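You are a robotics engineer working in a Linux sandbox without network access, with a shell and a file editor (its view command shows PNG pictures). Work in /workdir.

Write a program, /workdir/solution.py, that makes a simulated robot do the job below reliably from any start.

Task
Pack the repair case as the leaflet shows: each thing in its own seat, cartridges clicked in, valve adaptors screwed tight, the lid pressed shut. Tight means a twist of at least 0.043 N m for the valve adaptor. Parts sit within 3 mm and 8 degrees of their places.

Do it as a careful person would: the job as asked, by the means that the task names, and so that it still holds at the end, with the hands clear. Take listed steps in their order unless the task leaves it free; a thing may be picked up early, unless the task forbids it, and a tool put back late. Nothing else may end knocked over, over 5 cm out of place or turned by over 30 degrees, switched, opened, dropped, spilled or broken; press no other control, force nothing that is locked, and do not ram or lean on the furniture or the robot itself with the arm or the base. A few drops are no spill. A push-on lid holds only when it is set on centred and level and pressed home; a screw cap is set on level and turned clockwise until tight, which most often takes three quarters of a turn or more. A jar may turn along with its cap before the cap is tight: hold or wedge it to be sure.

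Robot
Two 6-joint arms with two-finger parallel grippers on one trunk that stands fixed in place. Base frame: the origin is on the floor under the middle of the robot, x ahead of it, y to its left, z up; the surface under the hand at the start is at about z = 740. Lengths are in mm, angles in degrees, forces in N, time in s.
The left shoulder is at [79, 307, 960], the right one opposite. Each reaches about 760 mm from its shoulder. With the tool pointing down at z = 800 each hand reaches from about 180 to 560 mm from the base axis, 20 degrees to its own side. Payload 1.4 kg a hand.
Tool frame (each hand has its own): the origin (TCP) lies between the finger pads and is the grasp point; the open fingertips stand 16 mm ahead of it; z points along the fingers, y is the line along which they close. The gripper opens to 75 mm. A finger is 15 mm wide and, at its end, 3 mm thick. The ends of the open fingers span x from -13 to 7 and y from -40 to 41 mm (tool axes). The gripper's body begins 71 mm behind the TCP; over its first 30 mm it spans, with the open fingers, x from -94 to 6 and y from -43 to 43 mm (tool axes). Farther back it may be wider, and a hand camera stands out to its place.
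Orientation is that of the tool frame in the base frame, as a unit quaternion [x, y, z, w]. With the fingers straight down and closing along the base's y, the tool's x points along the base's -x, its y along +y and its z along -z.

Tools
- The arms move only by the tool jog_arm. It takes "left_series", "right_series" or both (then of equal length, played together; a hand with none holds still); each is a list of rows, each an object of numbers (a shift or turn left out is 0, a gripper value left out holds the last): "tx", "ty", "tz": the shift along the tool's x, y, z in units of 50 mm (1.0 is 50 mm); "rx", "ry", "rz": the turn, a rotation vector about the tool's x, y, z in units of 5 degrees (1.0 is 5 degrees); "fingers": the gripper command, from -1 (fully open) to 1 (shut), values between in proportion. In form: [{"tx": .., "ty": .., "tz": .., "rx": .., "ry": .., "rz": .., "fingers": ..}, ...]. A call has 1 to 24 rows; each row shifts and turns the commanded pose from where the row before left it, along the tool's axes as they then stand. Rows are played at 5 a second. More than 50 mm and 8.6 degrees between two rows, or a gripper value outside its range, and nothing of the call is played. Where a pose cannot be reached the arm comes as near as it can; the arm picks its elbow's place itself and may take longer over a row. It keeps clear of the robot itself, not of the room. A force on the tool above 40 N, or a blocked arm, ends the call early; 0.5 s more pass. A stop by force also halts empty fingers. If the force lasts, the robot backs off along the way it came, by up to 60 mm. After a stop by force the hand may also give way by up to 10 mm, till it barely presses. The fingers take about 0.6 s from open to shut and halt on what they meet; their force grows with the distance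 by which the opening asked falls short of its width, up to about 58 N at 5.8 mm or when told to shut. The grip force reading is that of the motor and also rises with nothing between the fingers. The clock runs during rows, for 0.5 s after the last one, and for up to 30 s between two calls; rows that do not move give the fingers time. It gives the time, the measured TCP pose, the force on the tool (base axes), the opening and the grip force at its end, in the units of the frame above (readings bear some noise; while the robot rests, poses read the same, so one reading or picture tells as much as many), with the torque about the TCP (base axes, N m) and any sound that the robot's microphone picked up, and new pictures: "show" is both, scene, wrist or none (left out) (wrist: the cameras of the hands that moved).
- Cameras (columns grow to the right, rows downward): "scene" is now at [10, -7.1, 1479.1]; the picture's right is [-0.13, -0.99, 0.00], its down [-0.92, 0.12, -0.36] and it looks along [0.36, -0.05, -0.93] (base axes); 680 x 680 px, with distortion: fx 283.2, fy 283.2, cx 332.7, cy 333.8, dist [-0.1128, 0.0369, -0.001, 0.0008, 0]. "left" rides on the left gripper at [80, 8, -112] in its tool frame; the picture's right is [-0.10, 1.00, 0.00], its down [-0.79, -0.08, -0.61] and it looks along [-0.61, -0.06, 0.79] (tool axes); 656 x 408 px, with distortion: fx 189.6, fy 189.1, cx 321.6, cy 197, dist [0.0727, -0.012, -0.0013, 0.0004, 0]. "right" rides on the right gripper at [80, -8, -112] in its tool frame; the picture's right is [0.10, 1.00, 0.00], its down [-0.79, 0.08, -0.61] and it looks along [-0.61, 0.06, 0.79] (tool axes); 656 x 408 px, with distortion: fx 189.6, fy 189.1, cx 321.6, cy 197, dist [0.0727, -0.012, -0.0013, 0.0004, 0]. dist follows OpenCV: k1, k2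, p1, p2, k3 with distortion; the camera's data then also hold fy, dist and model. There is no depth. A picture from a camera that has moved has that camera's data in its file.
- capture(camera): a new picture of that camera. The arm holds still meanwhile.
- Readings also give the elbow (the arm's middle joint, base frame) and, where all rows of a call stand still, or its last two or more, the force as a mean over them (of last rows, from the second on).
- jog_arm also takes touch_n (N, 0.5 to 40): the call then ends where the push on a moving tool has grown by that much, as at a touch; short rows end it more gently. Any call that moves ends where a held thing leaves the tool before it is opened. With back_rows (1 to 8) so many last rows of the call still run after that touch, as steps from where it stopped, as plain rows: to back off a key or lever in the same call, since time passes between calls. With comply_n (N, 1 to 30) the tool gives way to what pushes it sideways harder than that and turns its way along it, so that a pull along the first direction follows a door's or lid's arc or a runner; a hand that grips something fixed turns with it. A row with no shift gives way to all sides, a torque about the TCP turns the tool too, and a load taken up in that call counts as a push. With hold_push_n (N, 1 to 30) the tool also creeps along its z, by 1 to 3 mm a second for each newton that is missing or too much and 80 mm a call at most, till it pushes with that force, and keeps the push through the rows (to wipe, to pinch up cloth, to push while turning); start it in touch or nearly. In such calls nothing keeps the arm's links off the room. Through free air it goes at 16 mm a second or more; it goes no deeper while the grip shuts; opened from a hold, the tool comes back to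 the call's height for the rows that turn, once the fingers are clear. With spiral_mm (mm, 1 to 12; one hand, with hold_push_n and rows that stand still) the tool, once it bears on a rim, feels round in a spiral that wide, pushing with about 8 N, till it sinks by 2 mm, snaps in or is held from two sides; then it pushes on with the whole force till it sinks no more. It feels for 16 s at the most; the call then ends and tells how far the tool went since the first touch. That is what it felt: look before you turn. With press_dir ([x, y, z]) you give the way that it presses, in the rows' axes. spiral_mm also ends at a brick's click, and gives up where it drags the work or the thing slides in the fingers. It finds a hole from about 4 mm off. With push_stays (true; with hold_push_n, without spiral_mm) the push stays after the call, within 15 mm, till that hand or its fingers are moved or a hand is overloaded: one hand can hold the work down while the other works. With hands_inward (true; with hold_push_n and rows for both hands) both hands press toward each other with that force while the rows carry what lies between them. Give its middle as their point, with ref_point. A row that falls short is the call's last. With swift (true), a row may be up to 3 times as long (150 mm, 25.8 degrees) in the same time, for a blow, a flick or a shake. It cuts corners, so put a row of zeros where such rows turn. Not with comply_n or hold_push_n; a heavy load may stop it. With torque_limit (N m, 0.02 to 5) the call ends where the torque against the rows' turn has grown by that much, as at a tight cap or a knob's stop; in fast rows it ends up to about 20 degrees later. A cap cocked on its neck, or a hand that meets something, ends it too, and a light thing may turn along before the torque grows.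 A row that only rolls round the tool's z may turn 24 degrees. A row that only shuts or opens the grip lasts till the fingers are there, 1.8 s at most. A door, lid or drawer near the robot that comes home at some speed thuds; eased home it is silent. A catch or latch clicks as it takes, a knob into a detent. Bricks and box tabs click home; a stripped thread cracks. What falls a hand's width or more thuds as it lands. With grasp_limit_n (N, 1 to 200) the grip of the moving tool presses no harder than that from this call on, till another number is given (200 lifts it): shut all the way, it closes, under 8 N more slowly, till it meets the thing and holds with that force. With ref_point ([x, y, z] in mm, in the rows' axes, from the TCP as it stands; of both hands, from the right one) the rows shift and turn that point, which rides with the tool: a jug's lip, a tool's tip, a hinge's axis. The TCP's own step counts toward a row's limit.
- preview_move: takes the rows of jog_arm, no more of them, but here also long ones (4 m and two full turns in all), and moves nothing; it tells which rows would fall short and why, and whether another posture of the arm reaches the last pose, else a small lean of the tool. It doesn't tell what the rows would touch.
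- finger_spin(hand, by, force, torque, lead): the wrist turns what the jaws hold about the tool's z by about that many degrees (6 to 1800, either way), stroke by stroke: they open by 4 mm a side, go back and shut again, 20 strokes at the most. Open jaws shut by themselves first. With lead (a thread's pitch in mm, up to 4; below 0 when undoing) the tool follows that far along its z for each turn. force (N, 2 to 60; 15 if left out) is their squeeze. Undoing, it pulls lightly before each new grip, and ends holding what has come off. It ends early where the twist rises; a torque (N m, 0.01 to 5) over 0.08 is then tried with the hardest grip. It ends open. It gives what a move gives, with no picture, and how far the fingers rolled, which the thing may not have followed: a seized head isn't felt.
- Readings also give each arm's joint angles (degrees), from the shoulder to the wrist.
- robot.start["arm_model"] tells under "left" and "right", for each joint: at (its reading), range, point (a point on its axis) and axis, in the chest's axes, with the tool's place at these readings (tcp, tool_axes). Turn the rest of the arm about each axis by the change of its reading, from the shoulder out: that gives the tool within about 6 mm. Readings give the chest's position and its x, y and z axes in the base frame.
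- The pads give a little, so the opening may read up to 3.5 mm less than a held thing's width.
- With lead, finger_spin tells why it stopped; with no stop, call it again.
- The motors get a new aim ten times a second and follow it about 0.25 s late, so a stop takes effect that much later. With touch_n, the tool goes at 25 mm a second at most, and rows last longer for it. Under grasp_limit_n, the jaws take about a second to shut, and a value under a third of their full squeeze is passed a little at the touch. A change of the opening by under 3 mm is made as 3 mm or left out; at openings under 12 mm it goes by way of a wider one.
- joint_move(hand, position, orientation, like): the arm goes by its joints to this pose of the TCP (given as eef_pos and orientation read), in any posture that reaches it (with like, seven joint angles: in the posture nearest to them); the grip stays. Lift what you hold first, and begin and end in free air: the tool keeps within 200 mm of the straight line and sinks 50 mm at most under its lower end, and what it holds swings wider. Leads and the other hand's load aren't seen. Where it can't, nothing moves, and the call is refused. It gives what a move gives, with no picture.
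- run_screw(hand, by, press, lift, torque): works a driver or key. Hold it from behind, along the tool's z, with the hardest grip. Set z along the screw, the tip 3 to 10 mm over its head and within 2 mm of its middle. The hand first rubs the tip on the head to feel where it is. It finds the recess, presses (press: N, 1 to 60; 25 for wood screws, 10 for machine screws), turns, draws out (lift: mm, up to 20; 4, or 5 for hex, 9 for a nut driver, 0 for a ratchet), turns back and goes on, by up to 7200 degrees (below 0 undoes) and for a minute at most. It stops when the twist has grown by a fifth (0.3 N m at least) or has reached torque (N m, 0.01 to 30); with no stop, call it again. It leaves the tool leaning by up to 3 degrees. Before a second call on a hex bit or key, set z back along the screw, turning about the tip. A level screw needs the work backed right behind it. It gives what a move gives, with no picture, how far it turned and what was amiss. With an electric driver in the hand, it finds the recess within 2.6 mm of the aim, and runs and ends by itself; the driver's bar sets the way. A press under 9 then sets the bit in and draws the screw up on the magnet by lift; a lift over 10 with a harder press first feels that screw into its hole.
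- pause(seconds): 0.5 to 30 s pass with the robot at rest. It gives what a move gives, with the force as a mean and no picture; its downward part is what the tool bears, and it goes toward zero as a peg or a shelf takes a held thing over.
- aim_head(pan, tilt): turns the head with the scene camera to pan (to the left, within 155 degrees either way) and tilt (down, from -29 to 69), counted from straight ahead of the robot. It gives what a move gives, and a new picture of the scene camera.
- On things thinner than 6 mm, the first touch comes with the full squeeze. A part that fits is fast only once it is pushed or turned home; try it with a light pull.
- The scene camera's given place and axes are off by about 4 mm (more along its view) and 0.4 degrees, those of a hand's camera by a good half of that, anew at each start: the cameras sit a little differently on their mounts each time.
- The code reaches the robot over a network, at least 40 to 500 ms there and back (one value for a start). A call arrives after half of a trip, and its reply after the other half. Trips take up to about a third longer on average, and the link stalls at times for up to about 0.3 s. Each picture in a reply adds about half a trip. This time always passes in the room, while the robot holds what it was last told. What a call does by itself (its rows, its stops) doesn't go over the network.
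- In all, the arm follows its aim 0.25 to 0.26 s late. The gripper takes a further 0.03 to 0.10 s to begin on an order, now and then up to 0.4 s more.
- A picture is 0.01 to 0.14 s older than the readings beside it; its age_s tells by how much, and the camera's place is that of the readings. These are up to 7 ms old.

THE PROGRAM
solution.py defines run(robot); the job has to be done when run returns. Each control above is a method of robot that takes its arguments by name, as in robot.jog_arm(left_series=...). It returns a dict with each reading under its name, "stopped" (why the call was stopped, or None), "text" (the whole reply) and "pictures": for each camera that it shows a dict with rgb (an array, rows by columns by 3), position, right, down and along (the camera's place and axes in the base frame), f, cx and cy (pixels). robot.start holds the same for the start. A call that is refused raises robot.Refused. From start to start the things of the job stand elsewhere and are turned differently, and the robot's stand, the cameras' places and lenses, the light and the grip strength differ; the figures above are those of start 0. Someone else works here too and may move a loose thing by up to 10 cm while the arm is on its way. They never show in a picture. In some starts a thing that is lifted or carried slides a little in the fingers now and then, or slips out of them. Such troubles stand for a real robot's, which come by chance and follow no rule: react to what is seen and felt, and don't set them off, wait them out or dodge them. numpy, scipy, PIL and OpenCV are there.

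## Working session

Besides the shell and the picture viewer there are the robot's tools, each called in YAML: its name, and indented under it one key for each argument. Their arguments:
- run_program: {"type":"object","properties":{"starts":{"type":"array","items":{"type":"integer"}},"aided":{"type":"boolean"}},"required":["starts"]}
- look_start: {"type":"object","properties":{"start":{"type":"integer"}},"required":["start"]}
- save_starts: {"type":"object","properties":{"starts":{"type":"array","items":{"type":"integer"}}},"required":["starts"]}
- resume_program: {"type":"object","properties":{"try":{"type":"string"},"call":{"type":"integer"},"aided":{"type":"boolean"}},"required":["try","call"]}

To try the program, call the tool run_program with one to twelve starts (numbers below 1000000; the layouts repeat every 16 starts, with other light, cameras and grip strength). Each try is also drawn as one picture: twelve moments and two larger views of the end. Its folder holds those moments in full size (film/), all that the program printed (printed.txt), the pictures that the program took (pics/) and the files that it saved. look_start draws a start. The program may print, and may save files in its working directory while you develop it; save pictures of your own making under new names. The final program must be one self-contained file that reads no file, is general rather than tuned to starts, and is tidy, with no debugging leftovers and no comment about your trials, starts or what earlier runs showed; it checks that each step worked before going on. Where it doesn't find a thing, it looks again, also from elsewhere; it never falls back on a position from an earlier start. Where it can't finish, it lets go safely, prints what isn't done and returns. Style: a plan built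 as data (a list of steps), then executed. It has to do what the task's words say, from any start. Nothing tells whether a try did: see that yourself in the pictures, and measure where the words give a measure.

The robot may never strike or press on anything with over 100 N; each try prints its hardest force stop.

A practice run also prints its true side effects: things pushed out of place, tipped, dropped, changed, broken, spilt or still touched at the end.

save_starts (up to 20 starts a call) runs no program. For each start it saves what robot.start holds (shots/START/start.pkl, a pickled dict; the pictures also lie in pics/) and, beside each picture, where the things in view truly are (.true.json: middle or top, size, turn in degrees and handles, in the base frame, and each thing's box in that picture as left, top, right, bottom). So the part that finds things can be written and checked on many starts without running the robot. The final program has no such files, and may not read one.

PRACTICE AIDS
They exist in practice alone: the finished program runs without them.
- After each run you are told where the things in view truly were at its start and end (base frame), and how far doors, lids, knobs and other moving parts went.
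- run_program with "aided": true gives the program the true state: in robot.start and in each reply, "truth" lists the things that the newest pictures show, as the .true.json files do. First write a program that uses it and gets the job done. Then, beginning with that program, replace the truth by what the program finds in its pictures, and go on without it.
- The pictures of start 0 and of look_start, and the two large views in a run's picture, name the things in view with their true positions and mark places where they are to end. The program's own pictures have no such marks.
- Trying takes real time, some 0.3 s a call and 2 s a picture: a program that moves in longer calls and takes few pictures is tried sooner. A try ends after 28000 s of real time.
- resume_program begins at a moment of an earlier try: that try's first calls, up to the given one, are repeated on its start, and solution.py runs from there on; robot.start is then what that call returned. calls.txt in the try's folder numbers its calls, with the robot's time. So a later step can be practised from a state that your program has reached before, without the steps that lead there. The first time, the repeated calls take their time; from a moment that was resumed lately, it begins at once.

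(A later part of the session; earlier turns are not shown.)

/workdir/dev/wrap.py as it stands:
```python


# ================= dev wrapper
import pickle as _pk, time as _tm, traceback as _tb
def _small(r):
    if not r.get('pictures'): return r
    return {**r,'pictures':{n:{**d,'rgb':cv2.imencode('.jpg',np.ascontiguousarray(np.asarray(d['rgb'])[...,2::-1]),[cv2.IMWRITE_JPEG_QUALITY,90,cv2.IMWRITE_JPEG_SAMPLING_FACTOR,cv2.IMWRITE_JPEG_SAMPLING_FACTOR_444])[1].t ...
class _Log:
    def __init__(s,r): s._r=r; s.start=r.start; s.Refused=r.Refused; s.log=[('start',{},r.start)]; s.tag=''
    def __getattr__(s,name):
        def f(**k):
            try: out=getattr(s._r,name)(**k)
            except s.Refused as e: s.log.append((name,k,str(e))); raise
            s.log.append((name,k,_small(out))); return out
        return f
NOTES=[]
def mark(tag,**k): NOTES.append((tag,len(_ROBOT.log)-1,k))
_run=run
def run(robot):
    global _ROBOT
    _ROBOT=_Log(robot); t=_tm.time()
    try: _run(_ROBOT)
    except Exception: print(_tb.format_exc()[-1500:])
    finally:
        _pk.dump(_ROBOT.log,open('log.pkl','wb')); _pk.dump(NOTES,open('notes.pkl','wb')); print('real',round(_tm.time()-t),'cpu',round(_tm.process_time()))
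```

```bash
cd /workdir && ls && wc -l src/* && cat build.sh
```

```text
build.sh
dev
pics
runs
shots
solution.py
src
src_019
start0
truths.txt
v
   101 src/a_head.py
    84 src/b_mesh.py
    66 src/c_kin.py
   149 src/d_cam.py
   135 src/e_match.py
    84 src/f_case.py
   157 src/g_parts.py
   165 src/g_search.py
   226 src/h_arm.py
    75 src/i_room.py
    61 src/j_calibrate.py
   106 src/k_grasp.py
   121 src/k_reach.py
   109 src/l_bench.py
   454 src/m_hands.py
   200 src/n_plan.py
  2293 total
#!/bin/bash
# usage: build.sh [dev files...]  (no args: final build)
cd /workdir
if [ $# -eq 0 ]; then cat src/*.py > solution.py; else cat src/*.py "$@" dev/wrap.py > solution.py; fi
python3 -c "import ast;ast.parse(open('/workdir/solution.py').read())" && wc -l solution.py
python3 dev/lint.py
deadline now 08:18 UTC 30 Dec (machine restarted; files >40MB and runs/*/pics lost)
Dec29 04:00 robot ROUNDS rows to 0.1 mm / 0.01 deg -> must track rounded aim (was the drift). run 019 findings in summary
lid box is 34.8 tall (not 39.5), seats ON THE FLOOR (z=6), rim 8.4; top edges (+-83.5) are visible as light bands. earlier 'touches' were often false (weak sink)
```

```bash
cd /workdir && cat src/h_arm.py
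```

```text
# ---------------------------------------------------------------- the arms

FINGER = loft([(z, back, front, 0.3, thick) for z, back, front, thick in (
    (15, -5.3, 2, 1.1), (12.5, -7.2, 6.8, 2), (3.9, -15.2, 5.5, 4.8), (-9, -24, 5, 7.2),
    (-26, -35, 6, 12.8), (-46, -50, 6, 21.6), (-59, -59, 7, 24))], (50, 50, 50), 8)
PALM = joined([box((-94, 12), (-64, 64), (-104, -57), BLACK, 12), box((-80, -6), (-36, 36), (-190, -104), BLACK, 12)])
FULL_OPENING = 75.0
PINCH = np.array([-1.0, 0.0, 7.5])
SHOULDER, ROLL = 1, 5
SHOULDER_ALONE = np.eye(6)[SHOULDER]
TRAIL = {1: np.array([0.5, 1.4, 0.7, 0.85, 0.85, 0.83]), -1: np.array([0.5, 2.1, 1.08, 0.98, 0.8, 0.83])}
TRAIL_GROWTH = {1: 0.9, -1: 2.4}
ROW_GRAIN = np.array([0.1, 0.1, 0.1, 0.01, 0.01, 0.01])
FIRM_PUSH = 7.0
KICK_GAIN = np.array([1.5, 1.5, 1.5, 2.7, 2.8, 2.6])
USUAL_PLAY = np.array([0.25, 0.0, 0.0, 0.2, 0.2, 0.1])
STIFFNESS = np.array([80.0, 80.0, 80.0, 10.0, 10.0, 10.0])


def fingers_mesh(opening):
    one = FINGER.moved(shift(y=opening / 2))
    return joined([one, one.moved(np.diag([1.0, -1, 1, 1]))])


class Arm:
    """One arm. `joints` are its true angles as far as they are known; `motors` are the readings it was told to reach."""

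    def __init__(self, robot, side):
        self.robot, self.side = robot, side
        self.offsets, self.slack, self.play = np.zeros(6), np.zeros(6), USUAL_PLAY
        self.chest, self.frame, self.local_frames = np.eye(4), np.eye(4), []
        self.load, self.parked = None, False
        self.readings = read_joints(side, robot.start)
        self.lose_step()
        self.mount = inverse(tool_pose(side, self.readings)) @ Picture(robot.start["pictures"][side]).camera
        self.note(robot.start)

    @property
    def joints(self):
        return self.readings + self.slack + self.offsets

    @property
    def tool(self):
        return self.tool_at(self.joints)

    @property
    def tip_height(self):
        return lowest(self.tool, finger_spots(self.opening))

    def tool_at(self, joints):
        return self.frame @ tool_pose(self.side, joints)

    def solve(self, tools):
        return joints_for(self.side, inverse(self.frame) @ tools)

    def correct(self, change):
        """Take in that the hand, hereabouts, truly is elsewhere by a change of pose."""
        self.frame = change @ self.frame
        self.local_frames.insert(0, (self.tool[:2, 3], self.frame))

    def recall_frame(self, place):
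        """Use the correction that was last made near a place, if there is one."""
        self.frame = next((frame for spot, frame in self.local_frames if norm(spot - place[:2]) < 110), self.chest)

    def note(self, reply):
        readings = read_joints(self.side, reply)
        self.slack = np.clip(self.slack + self.readings - readings, -self.play / 2, self.play / 2)
        self.readings, self.opening, self.reply = readings, reply[self.side + "_width"], reply
        return reply

    def call(self, control, **arguments):
        try:
            return self.note(getattr(self.robot, control)(**arguments))
        except self.robot.Refused as refusal:
            raise Trouble(f"the robot refused {control}: {refusal}") from refusal

    def lose_step(self):
        self.motors, self.aim, self.in_step = self.readings, tool_pose(self.side, self.readings), False

    def regain_step(self):
        """Give the motors a known aim again. The hand has to be in free air."""
        if not self.in_step:
            angles = np.clip(self.readings, JOINT_RANGE[0] + 1, JOINT_RANGE[1] - 1)
            aim = tool_pose(self.side, angles)
            self.call("joint_move", hand=self.side, position=aim[:3, 3].tolist(), like=np.insert(angles, 2, 0).tolist(),
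                      orientation=Rotation.from_matrix(aim[:3, :3]).as_quat().tolist())
            self.motors, self.aim, self.in_step = angles, aim, True

    def jog(self, rows, **options):
        reply = self.call("jog_arm", **{self.side + "_series": rows}, **options)
        if reply["stopped"] or any(words in reply["text"] for words in ("out of reach", "would meet")):
            self.lose_step()
            return False
        return True

    def send(self, aims, moving=True, **options):
        """Take the aim of the moving joints through true angles, one set a row. Tells whether all were played.

        The aim also bears the weight of what is held. The robot rounds each row, so the rows are rounded here.
        """
        aims = np.where(moving, np.clip(np.asarray(aims) - self.offsets, *JOINT_RANGE), self.motors)
        self.motors, rows = aims[-1], []
        if self.load:
            aims = aims + [self.bend(angles + self.offsets, self.load.foot, [0, 0, self.load.thing.kind.weight]) for angles in aims]
        for target in tool_pose(self.side, aims):
            whole = to_six(inverse(self.aim) @ target)
            for left in range(math.ceil(max(norm(whole[:3]) / 48, norm(whole[3:]) / 8.3, 0.1)), 0, -1):
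                step = np.rint(to_six(inverse(self.aim) @ target) / left / ROW_GRAIN) * ROW_GRAIN
                rows.append(dict(zip(("tx", "ty", "tz", "rx", "ry", "rz"), (step / [50, 50, 50, 5, 5, 5]).tolist())))
                self.aim = self.aim @ from_six(step)
        return all(self.jog(rows[first:first + 24], **options) for first in range(0, len(rows), 24))

    def relax(self):
        """Stop pushing down on whatever is touched."""
        rest = self.joints - self.slack
        self.send([rest - 0.55 * self.friction(rest, -np.ones(6)) * SHOULDER_ALONE] * 2 + [rest])

    def friction(self, joints, ways):
        """How far the aim has to run ahead of joints that move the given ways. The shoulder's friction grows with the reach."""
        reach = norm((tool_pose(self.side, joints) @ [-44, 0, -120, 1])[..., :2] - arm_base(self.side)[:2]) / 440 - 1
        return np.where(ways > 0, *(TRAIL[way] + np.multiply.outer(reach, TRAIL_GROWTH[way] * SHOULDER_ALONE) for way in (1, -1)))

    def bend(self, joints, point, force):
        """How far the aim has to lie beyond the joints for a point of the tool to push with a force, in the base frame's axes."""
        return leverage(self.side, joints, point)[:3].T @ force * np.degrees(1) ** 2 / 1000 / STIFFNESS

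    def follow(self, path, firmly=False, bearing=None, **options):
        """Move the joints along a path with the aim ahead by their friction, then let the aim rest on its end.

        On the way it may bear on something, with a point and a force. Firmly, the shoulder ends with a push on what is in the way.
        """
        path = np.asarray(path)
        steps = np.diff(np.vstack([self.joints, path]), axis=0)
        ways = np.sign(steps) * (np.abs(steps) > 0.004)
        ends = path + ways * self.play / 2
        aims = ends + ways * self.friction(path, ways) + (np.array([self.bend(joints, *bearing) for joints in path]) if bearing else 0)
        push = SHOULDER_ALONE * self.bend(path[-1], PINCH, [0, 0, -FIRM_PUSH])
        last = aims[-1] + np.outer([0.5, 1, 1, 1] if firmly else [0, 0], push)
        return self.send([*aims, *last, ends[-1]], ways.any(0) | bool(bearing) | (firmly * SHOULDER_ALONE > 0), **options)

    def glide(self, goal, pace=4.0, **options):
        """Move the tool straight to a pose, by about `pace` mm a row."""
        start = self.tool
        whole = to_six(inverse(start) @ goal)
        count = max(5, math.ceil(max(norm(whole[:3]), 4 * norm(whole[3:])) / pace))
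        shares = np.linspace(0, 1, count + 1)[1:]
        return self.follow(self.solve(np.array([between(start, goal, share * (1.6 - 0.6 * share)) for share in shares])), **options)

    def nudge(self, change, extra):
        """Turn some joints by a little, each with a short kick that frees it from its friction. Tells which have stuck."""
        ways, before = np.sign(change), self.readings
        wanted = np.abs(change + self.slack + ways * self.play / 2)
        kick = self.friction(before, ways) + 0.2 + extra + np.minimum(KICK_GAIN * wanted, wanted + 1.6)
        self.send(before + self.offsets + ways * [kick, wanted], ways != 0)
        return ways * (self.readings - before) < 0.3 * wanted * np.abs(ways)

    def change_to(self, point, goal, yaw=None):
        """The turns of the shoulder and the wrist that bring a point of the tool to a place, and the tool to a heading."""
        change, count = np.zeros(6), 3 if yaw is None else 4
        used, wanted = [SHOULDER, 3, 4, ROLL][:count], [0, 1, 2, 5][:count]
        for _ in range(3):
            tool = self.tool_at(self.joints + change)
            miss = np.append(goal - carry(tool, point), wrapped((yaw or 0) - yaw_of(tool, 1)))[:count]
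            slope = leverage(self.side, self.joints + change, point)[np.ix_(wanted, used)]
            change[used] += np.linalg.solve(slope.T @ slope + 0.02 * np.eye(count), slope.T @ miss)
        return change

    def trim(self, point, goal, yaw=None, aside=0.3, high=np.inf):
        """Set the wrist so that the shoulder alone would take a point of the tool to a place; the shoulder
        follows if the point is farther than `high` from it. Returns how far aside it was aimed at first."""
        levers, misses, extra = norm(leverage(self.side, self.joints, point)[:3].T), [], np.zeros(6)
        margins = np.array([np.inf, high / levers[SHOULDER], np.inf, aside / levers[3], aside / levers[4], 0.7 * aside])
        for _ in range(8):
            change = self.change_to(point, goal, yaw)
            misses.append(norm((change * np.maximum(levers, 1))[3:]))
            change = np.clip(change, -3, 3) * (np.abs(change) > margins)
            if not change.any():
                break
            extra = np.where(self.nudge(change, extra), extra + 0.25, extra / 2)
        return misses[0]

    def sink(self, point, gap, depth=0.0, firmly=False):
        """Lower a point of the tool by `gap` with the shoulder alone, then straight on by `depth`."""
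        slope = leverage(self.side, self.joints, point)
        first, second = SHOULDER_ALONE * -gap / slope[2, SHOULDER], np.zeros(6)
        second[[SHOULDER, 3, 4]] = np.linalg.solve(slope[:3, [SHOULDER, 3, 4]], [0, 0, -depth])
        second *= np.abs(second) > 0.15
        shares = np.linspace(0, 1, 5)[1:, None]
        return self.follow(self.joints + np.vstack([first * shares] + [first + second * shares] * bool(depth)), firmly)

    def raised(self, tool, gap):
        """The pose from which the shoulder alone lowers the tool by `gap`, to the given pose."""
        joints = self.solve(tool)
        return self.tool_at(joints + SHOULDER_ALONE * gap / leverage(self.side, joints)[2, SHOULDER])

    def touch_down(self, point, gap):
        """Lower a point of the tool till the hand rests on something, about `gap` below. Tells whether it does."""
        for stroke in (max(gap, 1), 1, 1):
            before = carry(self.tool, point)[2]
            self.sink(point, stroke, firmly=True)
            if before - carry(self.tool, point)[2] < stroke + 4:
                self.relax()
                return True
        return False

    def press(self, point, force, rows=4):
        """Push down with a point of the tool and let off again. Tells whether something snapped."""
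        bend = self.bend(self.joints, point, [0, 0, -force])
        self.send(self.joints - self.slack + np.outer(np.minimum(np.arange(1, rows + 3) / rows, 1), bend))
        told, start = self.reply["text"], self.joints - self.slack
        self.send([start + bend / 2, start, start])
        return "snap" in told or "click" in told

    def open_to(self, opening):
        self.jog([{"fingers": float(np.clip(1 - 2 * opening / FULL_OPENING, -1, 1))}])

    def shut(self, force):
        self.jog([{"fingers": 1.0}] + [{"tx": 0.0}] * 3, grasp_limit_n=force)

    def look(self, with_fingers=False):
        """A picture from the hand's camera, with the hand itself blanked out."""
        self.jog([{"tx": 0.0}], show="wrist")
        picture = Picture(self.reply["pictures"][self.side])
        picture.camera = self.tool @ self.mount
        parts = [PALM] if with_fingers else [PALM, fingers_mesh(self.opening)]
        return picture.without([part.moved(self.tool) for part in parts], 1)
```

```bash
cd /workdir && cat src/m_hands.py
```

```text
# ---------------------------------------------------------------- taking and placing

FINE = (1.6, 1.0, 0.7)
LOOKOUTS = [(x, y) for x, ys in ((200, (120, 400, -400, -120)), (420, (-150, -450, 450, 150))) for y in ys]
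SEARCH = [(0, 0), (0, 0), (0.9, 0), (-0.9, 0), (0, 0.9), (0, -0.9), (1.8, 0), (-1.8, 0)]


def meeting_point(sightings, height, height_spread, size):
    """The point that agrees best with some lines of sight, each from an eye to a measured point, and with a height."""
    normal = np.diag([0, 0, height_spread ** -2])
    pull = normal @ [0, 0, height]
    for (eye, point), spread in zip(sightings[::-1], (0.4, 1.0)):
        along = np.outer(point - eye, point - eye) / norm(point - eye) ** 2
        weight = (np.eye(3) - along) / spread ** 2 + along / (220 / size) ** 2
        normal, pull = normal + weight, pull + weight @ point
    return np.linalg.solve(normal, pull)


@dataclass
class Load:
    """A thing in the fingers: the tool's pose in its frame, where it lay, and where and how the hand's camera last measured it."""
    thing: Thing
    grasp: np.ndarray
    opening: float
    origin: np.ndarray
    measured_at: np.ndarray = None
    imprint: Imprint = None

    @property
    def foot(self):
        return inverse(self.grasp)[:3, 3]

    def pose(self, tool):
        return tool @ inverse(self.grasp)


class Hands:
    """Moves of the two arms over the bench."""

    def __init__(self, robot):
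        self.robot, self.bench = robot, Bench()
        self.arms = [Arm(robot, side) for side in SIGNS]

    def travel(self, arm, goal, pace=28.0):
        """Go up, across and down to a tool pose, with the other arm out of the way."""
        for other in self.arms:
            if other is not arm and not other.parked and not np.allclose(goal, parking(arm.side)):
                self.park(other)
        if not arm.in_step:
            arm.glide(shift(z=np.clip(BENCH_Z + 110 - arm.tool[2, 3], 0, 45)) @ arm.tool)
            arm.regain_step()
        arm.parked = False
        arm.recall_frame(goal[:3, 3])
        spots, load = [BODY_SPOTS, finger_spots(arm.opening)[::4]], arm.load
        if load:
            spots.append(carry(inverse(load.grasp), spots_on(load.thing.kind.bulk, 8)))
        joints = route(arm, goal, np.vstack(spots), self.bench.terrain(load and load.thing))
        if joints is None:
            raise Trouble("there is no free way for the arm")
        self.check(arm, arm.follow(paced(arm.side, joints, pace)))

    def check(self, arm, played=True):
        if arm.load and arm.opening < 0.6 * arm.load.opening:
            raise Trouble(f"the {arm.load.thing.kind.name} has left the fingers")
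        if not played:
            raise Trouble("the arm was stopped")

    def park(self, arm):
        if not arm.parked:
            self.travel(arm, parking(arm.side), 40)
            arm.parked = True

    def head_picture(self):
        """The bench from the head, with both arms out of the way."""
        for arm in self.arms:
            self.park(arm)
        picture = Picture(self.robot.aim_head(pan=0, tilt=60)["pictures"]["scene"])
        return picture.without([part.moved(arm.tool) for arm in self.arms for part in (PALM, fingers_mesh(arm.opening))], 7)

    def seek(self, kinds):
        """Look for things with the hands' cameras, first along the near edge where the head does not see."""
        bench, finds = self.bench, []
        for place in LOOKOUTS:
            arm, wanted = self.arms[int(place[1] < 0)], [kind for kind in bench.missing() if kind in kinds]
            for tool in viewpoints(arm, np.array([*place, BENCH_Z]), bench.terrain(), 1) if wanted else []:
                arm.open_to(0)
                self.travel(arm, tool, 40)
                finds += bench.search(arm.look(), bench.loose()).things(wanted, place, 220)
                mark("seek", side=arm.side, camera=arm.tool @ arm.mount, tool=arm.tool, finds=[(find.thing.kind.name, round(find.likeness, 2), find.thing.centre.round().tolist()) for find in finds])
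                bench.adopt([find for find in finds if find.likeness > 0.88])
        bench.adopt(finds)

    def calibrate(self):
        """Look at the empty case from many postures, to learn how the arms and their cameras truly stand."""
        def view_of_case(arm):
            picture = arm.look()
            start = slide(picture, paint_case, picture.view_of(bench.case), 3, 45)
            return match(picture, paint_case, start, [30, 30, 30, 5, 5, 5], (4, 3, 2, *FINE))

        bench, sightings, mounts, first = self.bench, [], {arm: arm.mount for arm in self.arms}, self.bench.case
        for arm in self.arms:
            for number, tool in enumerate(viewpoints(arm, bench.case[:3, 3], bench.terrain(), 6)):
                self.travel(arm, tool, 40)
                if number == 0:
                    mounts[arm] = arm.mount = find_mount(arm)
                    posture, sways = arm.joints, []
                    for way in (1, -1, 1):
                        arm.follow(posture - np.outer([1, 2, 2, 2, 1, 0], way * (USUAL_PLAY > 0)))
                        view = view_of_case(arm).view
                        sways.append((arm.readings + arm.offsets, way, view))
                    arm.play = fit_play(arm, sways)
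                    arm.slack = -arm.play / 2
                    mark("play", play=arm.play * 10, sways=sways)
                found = view_of_case(arm)
                if found.score > 0.5:
                    sightings.append((arm, arm.joints - arm.offsets, found.view))
                    bench.case = fit_arms(self.arms, sightings, mounts, first)

    def sight_case(self, arm):
        """Measure the case in a hand's picture; it also shows how high and level the hand truly is."""
        bench, picture = self.bench, arm.look()
        if arm.load:
            arm.load.thing.pose = arm.load.pose(arm.tool)
        clear = picture.without(bench.meshes(), 3)
        focus = shift(*np.clip(carry(inverse(bench.case), arm.tool[:3, 3])[:2], np.negative(CASE_HALF), CASE_HALF))
        view = picture.view_of(bench.case)
        found = match(clear, paint_case, view, [8, 8, 6, 1.5, 1.5, 3], (3.0, *FINE))
        for reach in (30, 80):
            if found.score < 0.6:
                wide = match(clear, paint_case, slide(clear, paint_case, view, 4, reach), [30, 30, 10, 3, 3, 10], (6, 4, 3, 2, *FINE))
                found = wide if wide.score > found.score + 0.03 else found
        mark("case", score=found.score, change=to_six(inverse(focus) @ inverse(view) @ found.view @ focus))
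        if found.score < 0.45:
            raise Trouble("the case is not where it was")
        seen = picture.camera @ found.view
        level = shift(*(seen @ focus)[:2, 3], BENCH_Z) @ turn_z(yaw_of(seen)) @ inverse(focus)
        arm.correct(level @ inverse(seen))
        picture.camera = arm.tool @ arm.mount
        bench.move_case(level)
        return picture

    def backdrop(self, picture):
        """What the picture would show of the empty case."""
        image = picture.rgb.copy()
        drawing = paint_case(picture, picture.view_of(self.bench.case), 2)
        if drawing is not None:
            inside = drawing.cover > 0.5
            image[drawing.window][inside] = cv2.GaussianBlur(drawing.colour, (0, 0), 0.4)[inside]
            image[drawing.window][~inside] = BENCH_COLOUR
        return image

    def sight_load(self, arm, slipped=False):
        """Measure, over the bare bench, how the held thing sits in the fingers."""
        load, whole = arm.load, arm.look()
        kind, picture = load.thing.kind, whole.without(self.bench.meshes(load.thing), 0)
        guess, across = load.pose(arm.tool), turn_z(yaw_of(arm.tool, 1) - 90)[:3, :3]
        turning = 0.01 if kind.spins == ROUND else 0.5
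        found, score = measured(picture, kind.mesh, guess, [2, 0.7, 3 if slipped else 0.6, 0.7, 2.5, turning], FINE, across)
        if slipped or score < 0.55:
            wide = measured(picture, kind.mesh, guess, [5, 1, 5, 2, 20, turning], (3, 2.2, *FINE), across, 12)
            found, score = wide if wide[1] > score + 0.06 else (found, score)
        mark("load", side=arm.side, kind=kind.name, guess=guess, found=found, score=score, camera=picture.camera, tool=arm.tool)
        if score < 0.3 and not slipped:
            found = guess
        elif score < 0.3:
            raise Trouble(f"the {kind.name} does not show in the fingers")
        load.thing.pose, load.grasp, load.measured_at = found, inverse(found) @ arm.tool, arm.tool
        load.imprint = Imprint(whole, load.thing.mesh)

    def sight_thing(self, arm, thing, widely):
        """The line of sight to a thing on the bench, whose pose is brought up to date. Widely, it may lie any way nearby."""
        def fit(guess):
            spread = [15, 15, 8, 0.05, 0.05, 0.01 if guess.round else 12]
            return measured(picture, kind.mesh, guess.pose, spread, (2.5, *FINE), reach=40 if widely and guess is thing else 8)

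        kind, picture, guesses = thing.kind, arm.look().without(self.bench.meshes(thing), 0), [thing]
        if widely:
            guesses += [find.thing for find in self.bench.search(picture).things([kind], thing.centre, 90)]
            guesses += [guess.turned(180) for guess in guesses if not guess.round and len(kind.spins) != 2]
        fits = list(map(fit, guesses))
        found, score = max(fits, key=lambda each: each[1] - norm((carry(each[0], kind.centre) - thing.centre)[:2]) / 400)
        mark("thing", side=arm.side, kind=kind.name, guess=thing.pose, found=found, score=score, camera=picture.camera, tool=arm.tool, scores=[round(f[1], 2) for f in fits])
        if score < 0.45:
            raise Trouble(f"the {kind.name} is not where it was")
        sighting = picture.camera[:3, 3], carry(found, kind.centre)
        height = BENCH_Z + carry(kind.rests()[int(lean_of(found) > 45)], kind.centre)[2]
        centre = meeting_point([sighting], height, 2.5, kind.span)
        thing.pose = shift(*(centre - sighting[1])[:2], height - sighting[1][2]) @ found
        return sighting

    def take(self, arm, thing, tool, finely):
        """Look at a thing, feel for the bench beside it, and close the fingers on it: finely at the height that its seat
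        asks for, else down at the bench. Tells whether it was where it was thought."""
        kind, grasp, before = thing.kind, inverse(thing.pose) @ tool, thing.pose
        terrain, width, low = self.bench.terrain(thing), float(kind.width_for(grasp)), grounded(tool, kind.width, kind.ledge)
        opening = next((width + more for more in (30, 22, 16) if terrain.room(carry(low, finger_spots(width + more + 8)), True) > -1),
                       width + 12)
        arm.open_to(opening)
        self.travel(arm, shift(z=HOVER) @ low)
        sightings = [self.sight_thing(arm, thing, True)]
        spin = min(turn_z(np.array(kind.spins)), key=lambda spin: norm(to_six(inverse(before) @ thing.pose @ spin)[3:]))
        thing.pose = thing.pose @ spin
        change = to_six(inverse(before) @ thing.pose)
        if norm(change[:3]) > 25 or norm(change[3:]) > 12:
            return False
        self.check(arm, arm.glide(arm.raised(grounded(thing.pose @ grasp, opening, kind.ledge), 11), 5))
        if not arm.touch_down(PINCH, arm.tip_height - kind.ledge):
            raise Trouble("the fingers did not find the bench")
        rise = np.array([0, 0, kind.ledge - arm.tip_height])
        arm.correct(pose(rise))
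        sightings = [(eye + rise, point + rise) for eye, point in sightings]
        thing.pose = pose(meeting_point(sightings, thing.centre[2], 0.4, kind.span) - thing.centre) @ thing.pose
        mark("touch", rise=rise[2], side=arm.side, elbow=arm.joints[2], lean=lean_of(arm.tool @ DOWN), finely=finely)
        sightings.append(self.sight_thing(arm, thing, False))
        centre = meeting_point(sightings, thing.centre[2], 0.4, kind.span)
        arm.correct(shift(z=thing.centre[2] - centre[2]))
        thing.pose = shift(*(centre - thing.centre)[:2]) @ thing.pose
        tool = thing.pose @ grasp if finely else grounded(thing.pose @ grasp, opening, kind.ledge)
        if finely:
            arm.trim(PINCH, carry(tool, PINCH), yaw_of(tool, 1), aside=0.7, high=1.3)
            if kind.ribbed:
                width = 8.0
                arm.open_to(12.5)
                arm.touch_down(PINCH, 2.5)
        elif norm((carry(arm.tool, PINCH) - carry(tool, PINCH))[:2]) > 2.5:
            arm.sink(PINCH, -10)
            arm.trim(PINCH, carry(tool, PINCH), yaw_of(tool, 1), aside=1.5)
            arm.touch_down(PINCH, arm.tip_height - kind.ledge)
        arm.shut(kind.grip)
        self.hold(arm, thing, width)
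        if finely:
            self.sight_load(arm)
        return True

    def hold(self, arm, thing, width):
        """Note that the fingers have drawn a thing to their middle and squared it, and lift it."""
        kind, heading, pinch = thing.kind, yaw_of(arm.tool, 1), carry(arm.tool, PINCH)
        mark("shut", opening=arm.opening, off=(inverse(thing.pose) @ arm.tool @ pose(PINCH))[:2, 3], tips=arm.tip_height)
        if not 0.4 * width < arm.opening < width + 3:
            arm.open_to(kind.width + 20)
            raise Trouble(f"the fingers missed the {kind.name}")
        if kind.spins != ROUND or lean_of(thing.pose) > 45:
            heading -= wrapped(heading - yaw_of(thing.pose, 1), 90)
        squaring = cv2.Rodrigues(np.cross(turn_z(heading)[:3, 0], arm.tool[:3, 1]))[0]
        squared = pose(pinch, squaring) @ pose(-pinch) @ thing.pose
        aside = carry(inverse(arm.tool) @ squared, kind.centre)[1]
        arm.load, thing.seat = Load(thing, inverse(squared) @ arm.tool @ shift(y=aside), arm.opening, thing.pose), None
        above = shift(z=32) @ arm.tool
        self.check(arm, arm.sink(PINCH, -9) and arm.glide(above))

    def let_go(self, arm, more=8.0):
        thing = arm.load.thing
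        thing.pose = arm.load.pose(arm.tool) if thing.seat is None else self.bench.case @ thing.seat
        arm.open_to(arm.opening + more)
        arm.load = None
        arm.glide(shift(z=HOVER) @ arm.tool, 2.5)
        return thing

    def set_down(self, arm, tool, rest):
        """Stand the held thing on the bench, from a tool pose that leaves it resting as given."""
        load, thing = arm.load, arm.load.thing
        held = np.vstack([carry(inverse(load.grasp), thing.kind.outline), finger_spots(arm.opening)])
        tool = shift(z=-lowest(tool, held)) @ tool
        self.travel(arm, arm.raised(tool, 18))
        arm.touch_down(load.foot, lowest(arm.tool, held))
        self.check(arm)
        arm.correct(shift(z=-lowest(arm.tool, held)))
        self.let_go(arm, 18)
        lying = lean_of(rest) > 45
        turn = 0.0 if thing.kind.spins == ROUND and not lying else wrapped(yaw_of(thing.pose, 2 * lying) - yaw_of(rest, 2 * lying))
        centre = carry(rest, thing.kind.centre)
        thing.pose = shift(*thing.centre[:2]) @ turn_z(turn) @ shift(*-centre[:2]) @ rest

    def gap(self, arm, mouth):
        """How high the held thing's lowest point is over a pose in the case."""
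        return carry(inverse(self.bench.case @ mouth) @ arm.load.pose(arm.tool), arm.load.thing.kind.outline)[:, 2].min()

    def still_held(self, arm, picture):
        load = arm.load
        mark("held", side=arm.side, kind=load.thing.kind.name, found=load.pose(arm.tool), camera=picture.camera, case=self.bench.case,
             likeness=load.imprint.likeness(picture))
        return load.thing.kind is LID or load.imprint.fits(picture)

    def line_up(self, arm, mouth, offset):
        """Bring the held thing to where the shoulder alone takes it into the mouth of its seat. Tells whether it has stayed in the fingers as it was."""
        load, kind = arm.load, arm.load.thing.kind
        for _ in range(10):
            if not self.still_held(arm, self.sight_case(arm)):
                return False
            target = self.bench.case @ mouth
            goal = target[:3, 3] + turn_z(yaw_of(arm.tool))[:3, :2] @ offset
            heading = None if kind.spins == ROUND else yaw_of(target @ load.grasp, 1)
            change = arm.change_to(load.foot, goal, heading)
            landing = inverse(target) @ load.pose(arm.tool_at(arm.joints + change))
            uneven = np.abs(landing[2, :2]) @ kind.size[:2]
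            rough = not 1.5 < self.gap(arm, mouth) < 20 or np.abs(change[3:5]).max() > 2.5 or uneven > max(2.5, kind.size[0] / 45) or lean_of(landing) > 3
            mark("over", gap=self.gap(arm, mouth), change=change * [1, 1, 1, 4.2, 2.9, 1], lean=lean_of(landing), rough=rough)
            if rough:
                self.check(arm, arm.glide(arm.raised(target @ load.grasp, 10), 2.5))
            if arm.trim(load.foot, goal, heading) < 0.9 and not rough:
                return True
        raise Trouble(f"the {kind.name} cannot be brought over its seat")

    def mouth_for(self, arm, seat):
        """The held thing's pose in the case where it enters its seat, turned as suits the arm best."""
        load, kind, terrain = arm.load, arm.load.thing.kind, self.bench.terrain(arm.load.thing)
        place, spins = self.bench.case @ seat, turn_z(np.array(kind.spins))
        cost = seat_costs(arm, kind, place, load.grasp, terrain, leeway=2.5)
        if kind is ADAPTOR:
            cost -= np.minimum(stroke_steps(arm, place @ spins @ load.grasp, terrain), 10) / 2
        if np.isinf(cost).all():
            raise Trouble(f"the {kind.name} cannot get to its seat as it is held")
        return seat @ spins[cost.argmin()] @ shift(z=kind.rim)

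    def insert(self, arm, seat, presses=()):
        """Bring the held thing over its seat by the hand's camera and lower it in, then press harder and harder till it snaps."""
        bench, load, kind = self.bench, arm.load, arm.load.thing.kind
        mouth = None
        for offset in SEARCH:
            if mouth is None:
                mouth = self.mouth_for(arm, seat)
                if kind is LID:
                    self.travel(arm, shift(z=45) @ bench.case @ mouth @ load.grasp)
                    self.sight_case(arm)
                    self.check(arm, arm.glide(arm.raised(bench.case @ mouth @ load.grasp, 12)))
                else:
                    self.travel(arm, arm.raised(bench.case @ mouth @ load.grasp, 15))
            if self.line_up(arm, mouth, offset):
                entry = min(kind.rim, 4.5)
                self.check(arm, arm.sink(load.foot, self.gap(arm, mouth) + entry, kind.rim - entry + 1, firmly=True))
                picture = self.sight_case(arm)
                gap = self.gap(arm, mouth)
                mark("sunk", elbow=arm.joints[2], lean=lean_of(arm.tool @ DOWN), gap=gap, off=to_six(inverse(bench.case @ mouth) @ load.pose(arm.tool)))
                unmoved = self.still_held(arm, picture)
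                if unmoved and gap < -0.6 * kind.rim and (not presses or any(arm.press(PINCH, force) for force in presses)):
                    load.thing.seat = mouth @ shift(z=-kind.rim)
                    return
                if unmoved and abs(gap) < 2.5:
                    ray = load.thing.centre - picture.camera[:3, 3]
                    load.grasp = inverse(pose(-gap * ray / ray[2]) @ load.pose(arm.tool)) @ arm.tool
                arm.sink(load.foot, min(gap, 0) - 11)
                if unmoved:
                    continue
            self.travel(arm, load.measured_at)
            self.sight_load(arm, slipped=True)
            mouth = None
        raise Trouble(f"the {kind.name} does not go into its seat")

    def sight_packed(self, arm, thing):
        """How far a packed thing is from its seat, in a hand's picture, and how well it shows there."""
        picture = self.sight_case(arm).without(self.bench.meshes(thing), 0)
        found, score = measured(picture, thing.kind.mesh, thing.pose, [3, 3, 3, 0.05, 0.05, 0.01], FINE, backdrop=self.backdrop(picture))
        mark("packed", side=arm.side, kind=thing.kind.name, camera=picture.camera, tool=arm.tool, case=self.bench.case, found=found, score=score, off=(inverse(thing.pose) @ found)[:3, 3])
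        return norm((found - thing.pose)[:3, 3]), score

    def close_on_case(self, arm, grasp, opening, force):
        """Close the fingers on something that is fast to the case, at a tool pose in the case's frame."""
        arm.open_to(opening)
        self.travel(arm, shift(z=28) @ self.bench.case @ grasp)
        self.sight_case(arm)
        self.check(arm, arm.glide(arm.raised(self.bench.case @ grasp, 14)))
        self.sight_case(arm)
        goal = carry(self.bench.case @ grasp, PINCH)
        arm.trim(PINCH, goal, aside=0.8)
        self.check(arm, arm.sink(PINCH, carry(arm.tool, PINCH)[2] - goal[2]))
        arm.shut(force)
        mark("closed", opening=arm.opening, off=carry(arm.tool, PINCH) - goal)

    def draw_back(self, arm):
        """Open the fingers a little and lift them clear."""
        arm.open_to(arm.opening + 9)
        arm.glide(shift(z=HOVER) @ arm.tool, 3)

    def drag_case(self, arm, grasp, goal):
        """Pinch the case's wall and slide the case to a goal."""
        bench = self.bench
        self.close_on_case(arm, grasp, 15, 45)
        if not 0.3 < arm.opening < 6:
            raise Trouble("the fingers missed the case's wall")
        for legs in range(math.ceil(norm((goal - bench.case)[:3, 3]) / 80), 0, -1):
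            bench.move_case(between(bench.case, goal, 1 / legs))
            self.check(arm, arm.glide(bench.case @ grasp, 6))
            self.sight_case(arm)
        self.draw_back(arm)

    def draw_in(self, pull, thing):
        """Set a fingertip on a thing and slide it along. Tells whether it was where it was thought."""
        arm, before = pull.arm, thing.centre
        arm.open_to(FULL_OPENING)
        self.travel(arm, pose(-0.25 * (pull.tool[:3, 2] * [100, 100, 0] - [0, 0, 160])) @ pull.tool)
        sightings = [self.sight_thing(arm, thing, True)]
        if norm(thing.centre - before) > 35:
            return False
        for height in (16, 9):
            self.check(arm, arm.glide(arm.raised(pose(thing.centre - before) @ pull.tool, height)))
            sightings.append(self.sight_thing(arm, thing, False))
            centre = meeting_point(sightings, thing.centre[2], 6, thing.kind.span)
            rise = np.array([0, 0, thing.centre[2] - centre[2]])
            arm.correct(pose(rise))
            sightings = [(eye + rise, point + rise) for eye, point in sightings]
            thing.pose = pose(centre + rise - thing.centre) @ thing.pose
            mark("pin", rise=rise[2], joints=arm.joints)
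        goal = carry(pose(thing.centre - before) @ pull.tool, pull.tip)
        arm.trim(pull.tip, goal, aside=1.5)
        arm.touch_down(pull.tip, carry(arm.tool, pull.tip)[2] - goal[2])
        mark("rest", off=carry(arm.tool, pull.tip) - goal, side=arm.side, kind=thing.kind.name, camera=arm.look().camera, found=thing.pose, score=1)
        arm.glide(pose(pull.way) @ arm.tool, 4, (pull.tip, [0, 0, -5]))
        thing.pose = pose(pull.way) @ thing.pose
        mark("pulled", off=carry(arm.tool, pull.tip) - goal - pull.way, side=arm.side, kind=thing.kind.name, camera=arm.look().camera, found=thing.pose, score=1)
        arm.glide(shift(z=HOVER) @ arm.tool)
        return True

    def twist(self, arm, stud, steps):
        """Turn the held adaptor clockwise by so many steps. Tells whether the case turned along with it."""
        bench = self.bench
        for left in range(steps, 0, -2):
            axis, before, angle = pose(carry(bench.case, stud)), yaw_of(bench.case), -ROUND[1] * min(left, 2)
            turned = axis @ turn_z(angle) @ inverse(axis) @ arm.tool
            level = pose(turned[:3, 3]) @ turn_z(yaw_of(turned) - 180) @ DOWN
            self.check(arm, arm.glide(shift(z=-0.5) @ level, 10))
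            told = arm.reply["text"]
            picture = self.sight_case(arm)
            mark("twist", by=angle, case_turn=wrapped(yaw_of(bench.case) - before), slid=norm(carry(bench.case, stud) - axis[:3, 3]), tips=arm.tip_height, opening=arm.opening, j6=arm.joints[5],
                 heard=[line for line in told.split("\n") if "heard" in line], side=arm.side, kind=ADAPTOR.name, camera=picture.camera, found=bench.case @ pose(stud), score=1)
            if wrapped(yaw_of(bench.case) - before) < -5:
                return True
        return False

    def screw_tight(self, thing, force=ADAPTOR.grip, strokes=12):
        """Turn an adaptor on its stud, stroke by stroke, till the case turns along with it."""
        stud, spins = thing.seat[:3, 3], turn_z(np.array(ROUND))
        for _ in range(strokes):
            terrain, holder = self.bench.terrain(thing), next((arm for arm in self.arms if arm.load), None)
            if holder:
                axis = pose(thing.centre)
                arm, holder.load = holder, None
                steps = stroke_steps(arm, axis @ spins @ inverse(axis) @ arm.tool, terrain)[0]
            else:
                grasps = shift(*stud[:2], SCREW_TIPS + 15) @ spins @ DOWN @ shift(-PINCH[0])
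                runs = np.array([stroke_steps(arm, self.bench.case @ grasps, terrain) for arm in self.arms])
                which, start = np.unravel_index(runs.argmax(), runs.shape)
                arm, steps = self.arms[which], runs.max()
                if steps < 2:
                    raise Trouble("no hand has room to turn the valve adaptor")
                self.close_on_case(arm, grasps[start], ADAPTOR.width + 10, force)
            if not 0.7 * ADAPTOR.width < arm.opening < ADAPTOR.width + 2:
                raise Trouble("the fingers missed the valve adaptor on its stud")
            tight = self.twist(arm, stud, steps)
            self.draw_back(arm)
            if tight:
                return arm
        raise Trouble("the valve adaptor does not get tight")
```

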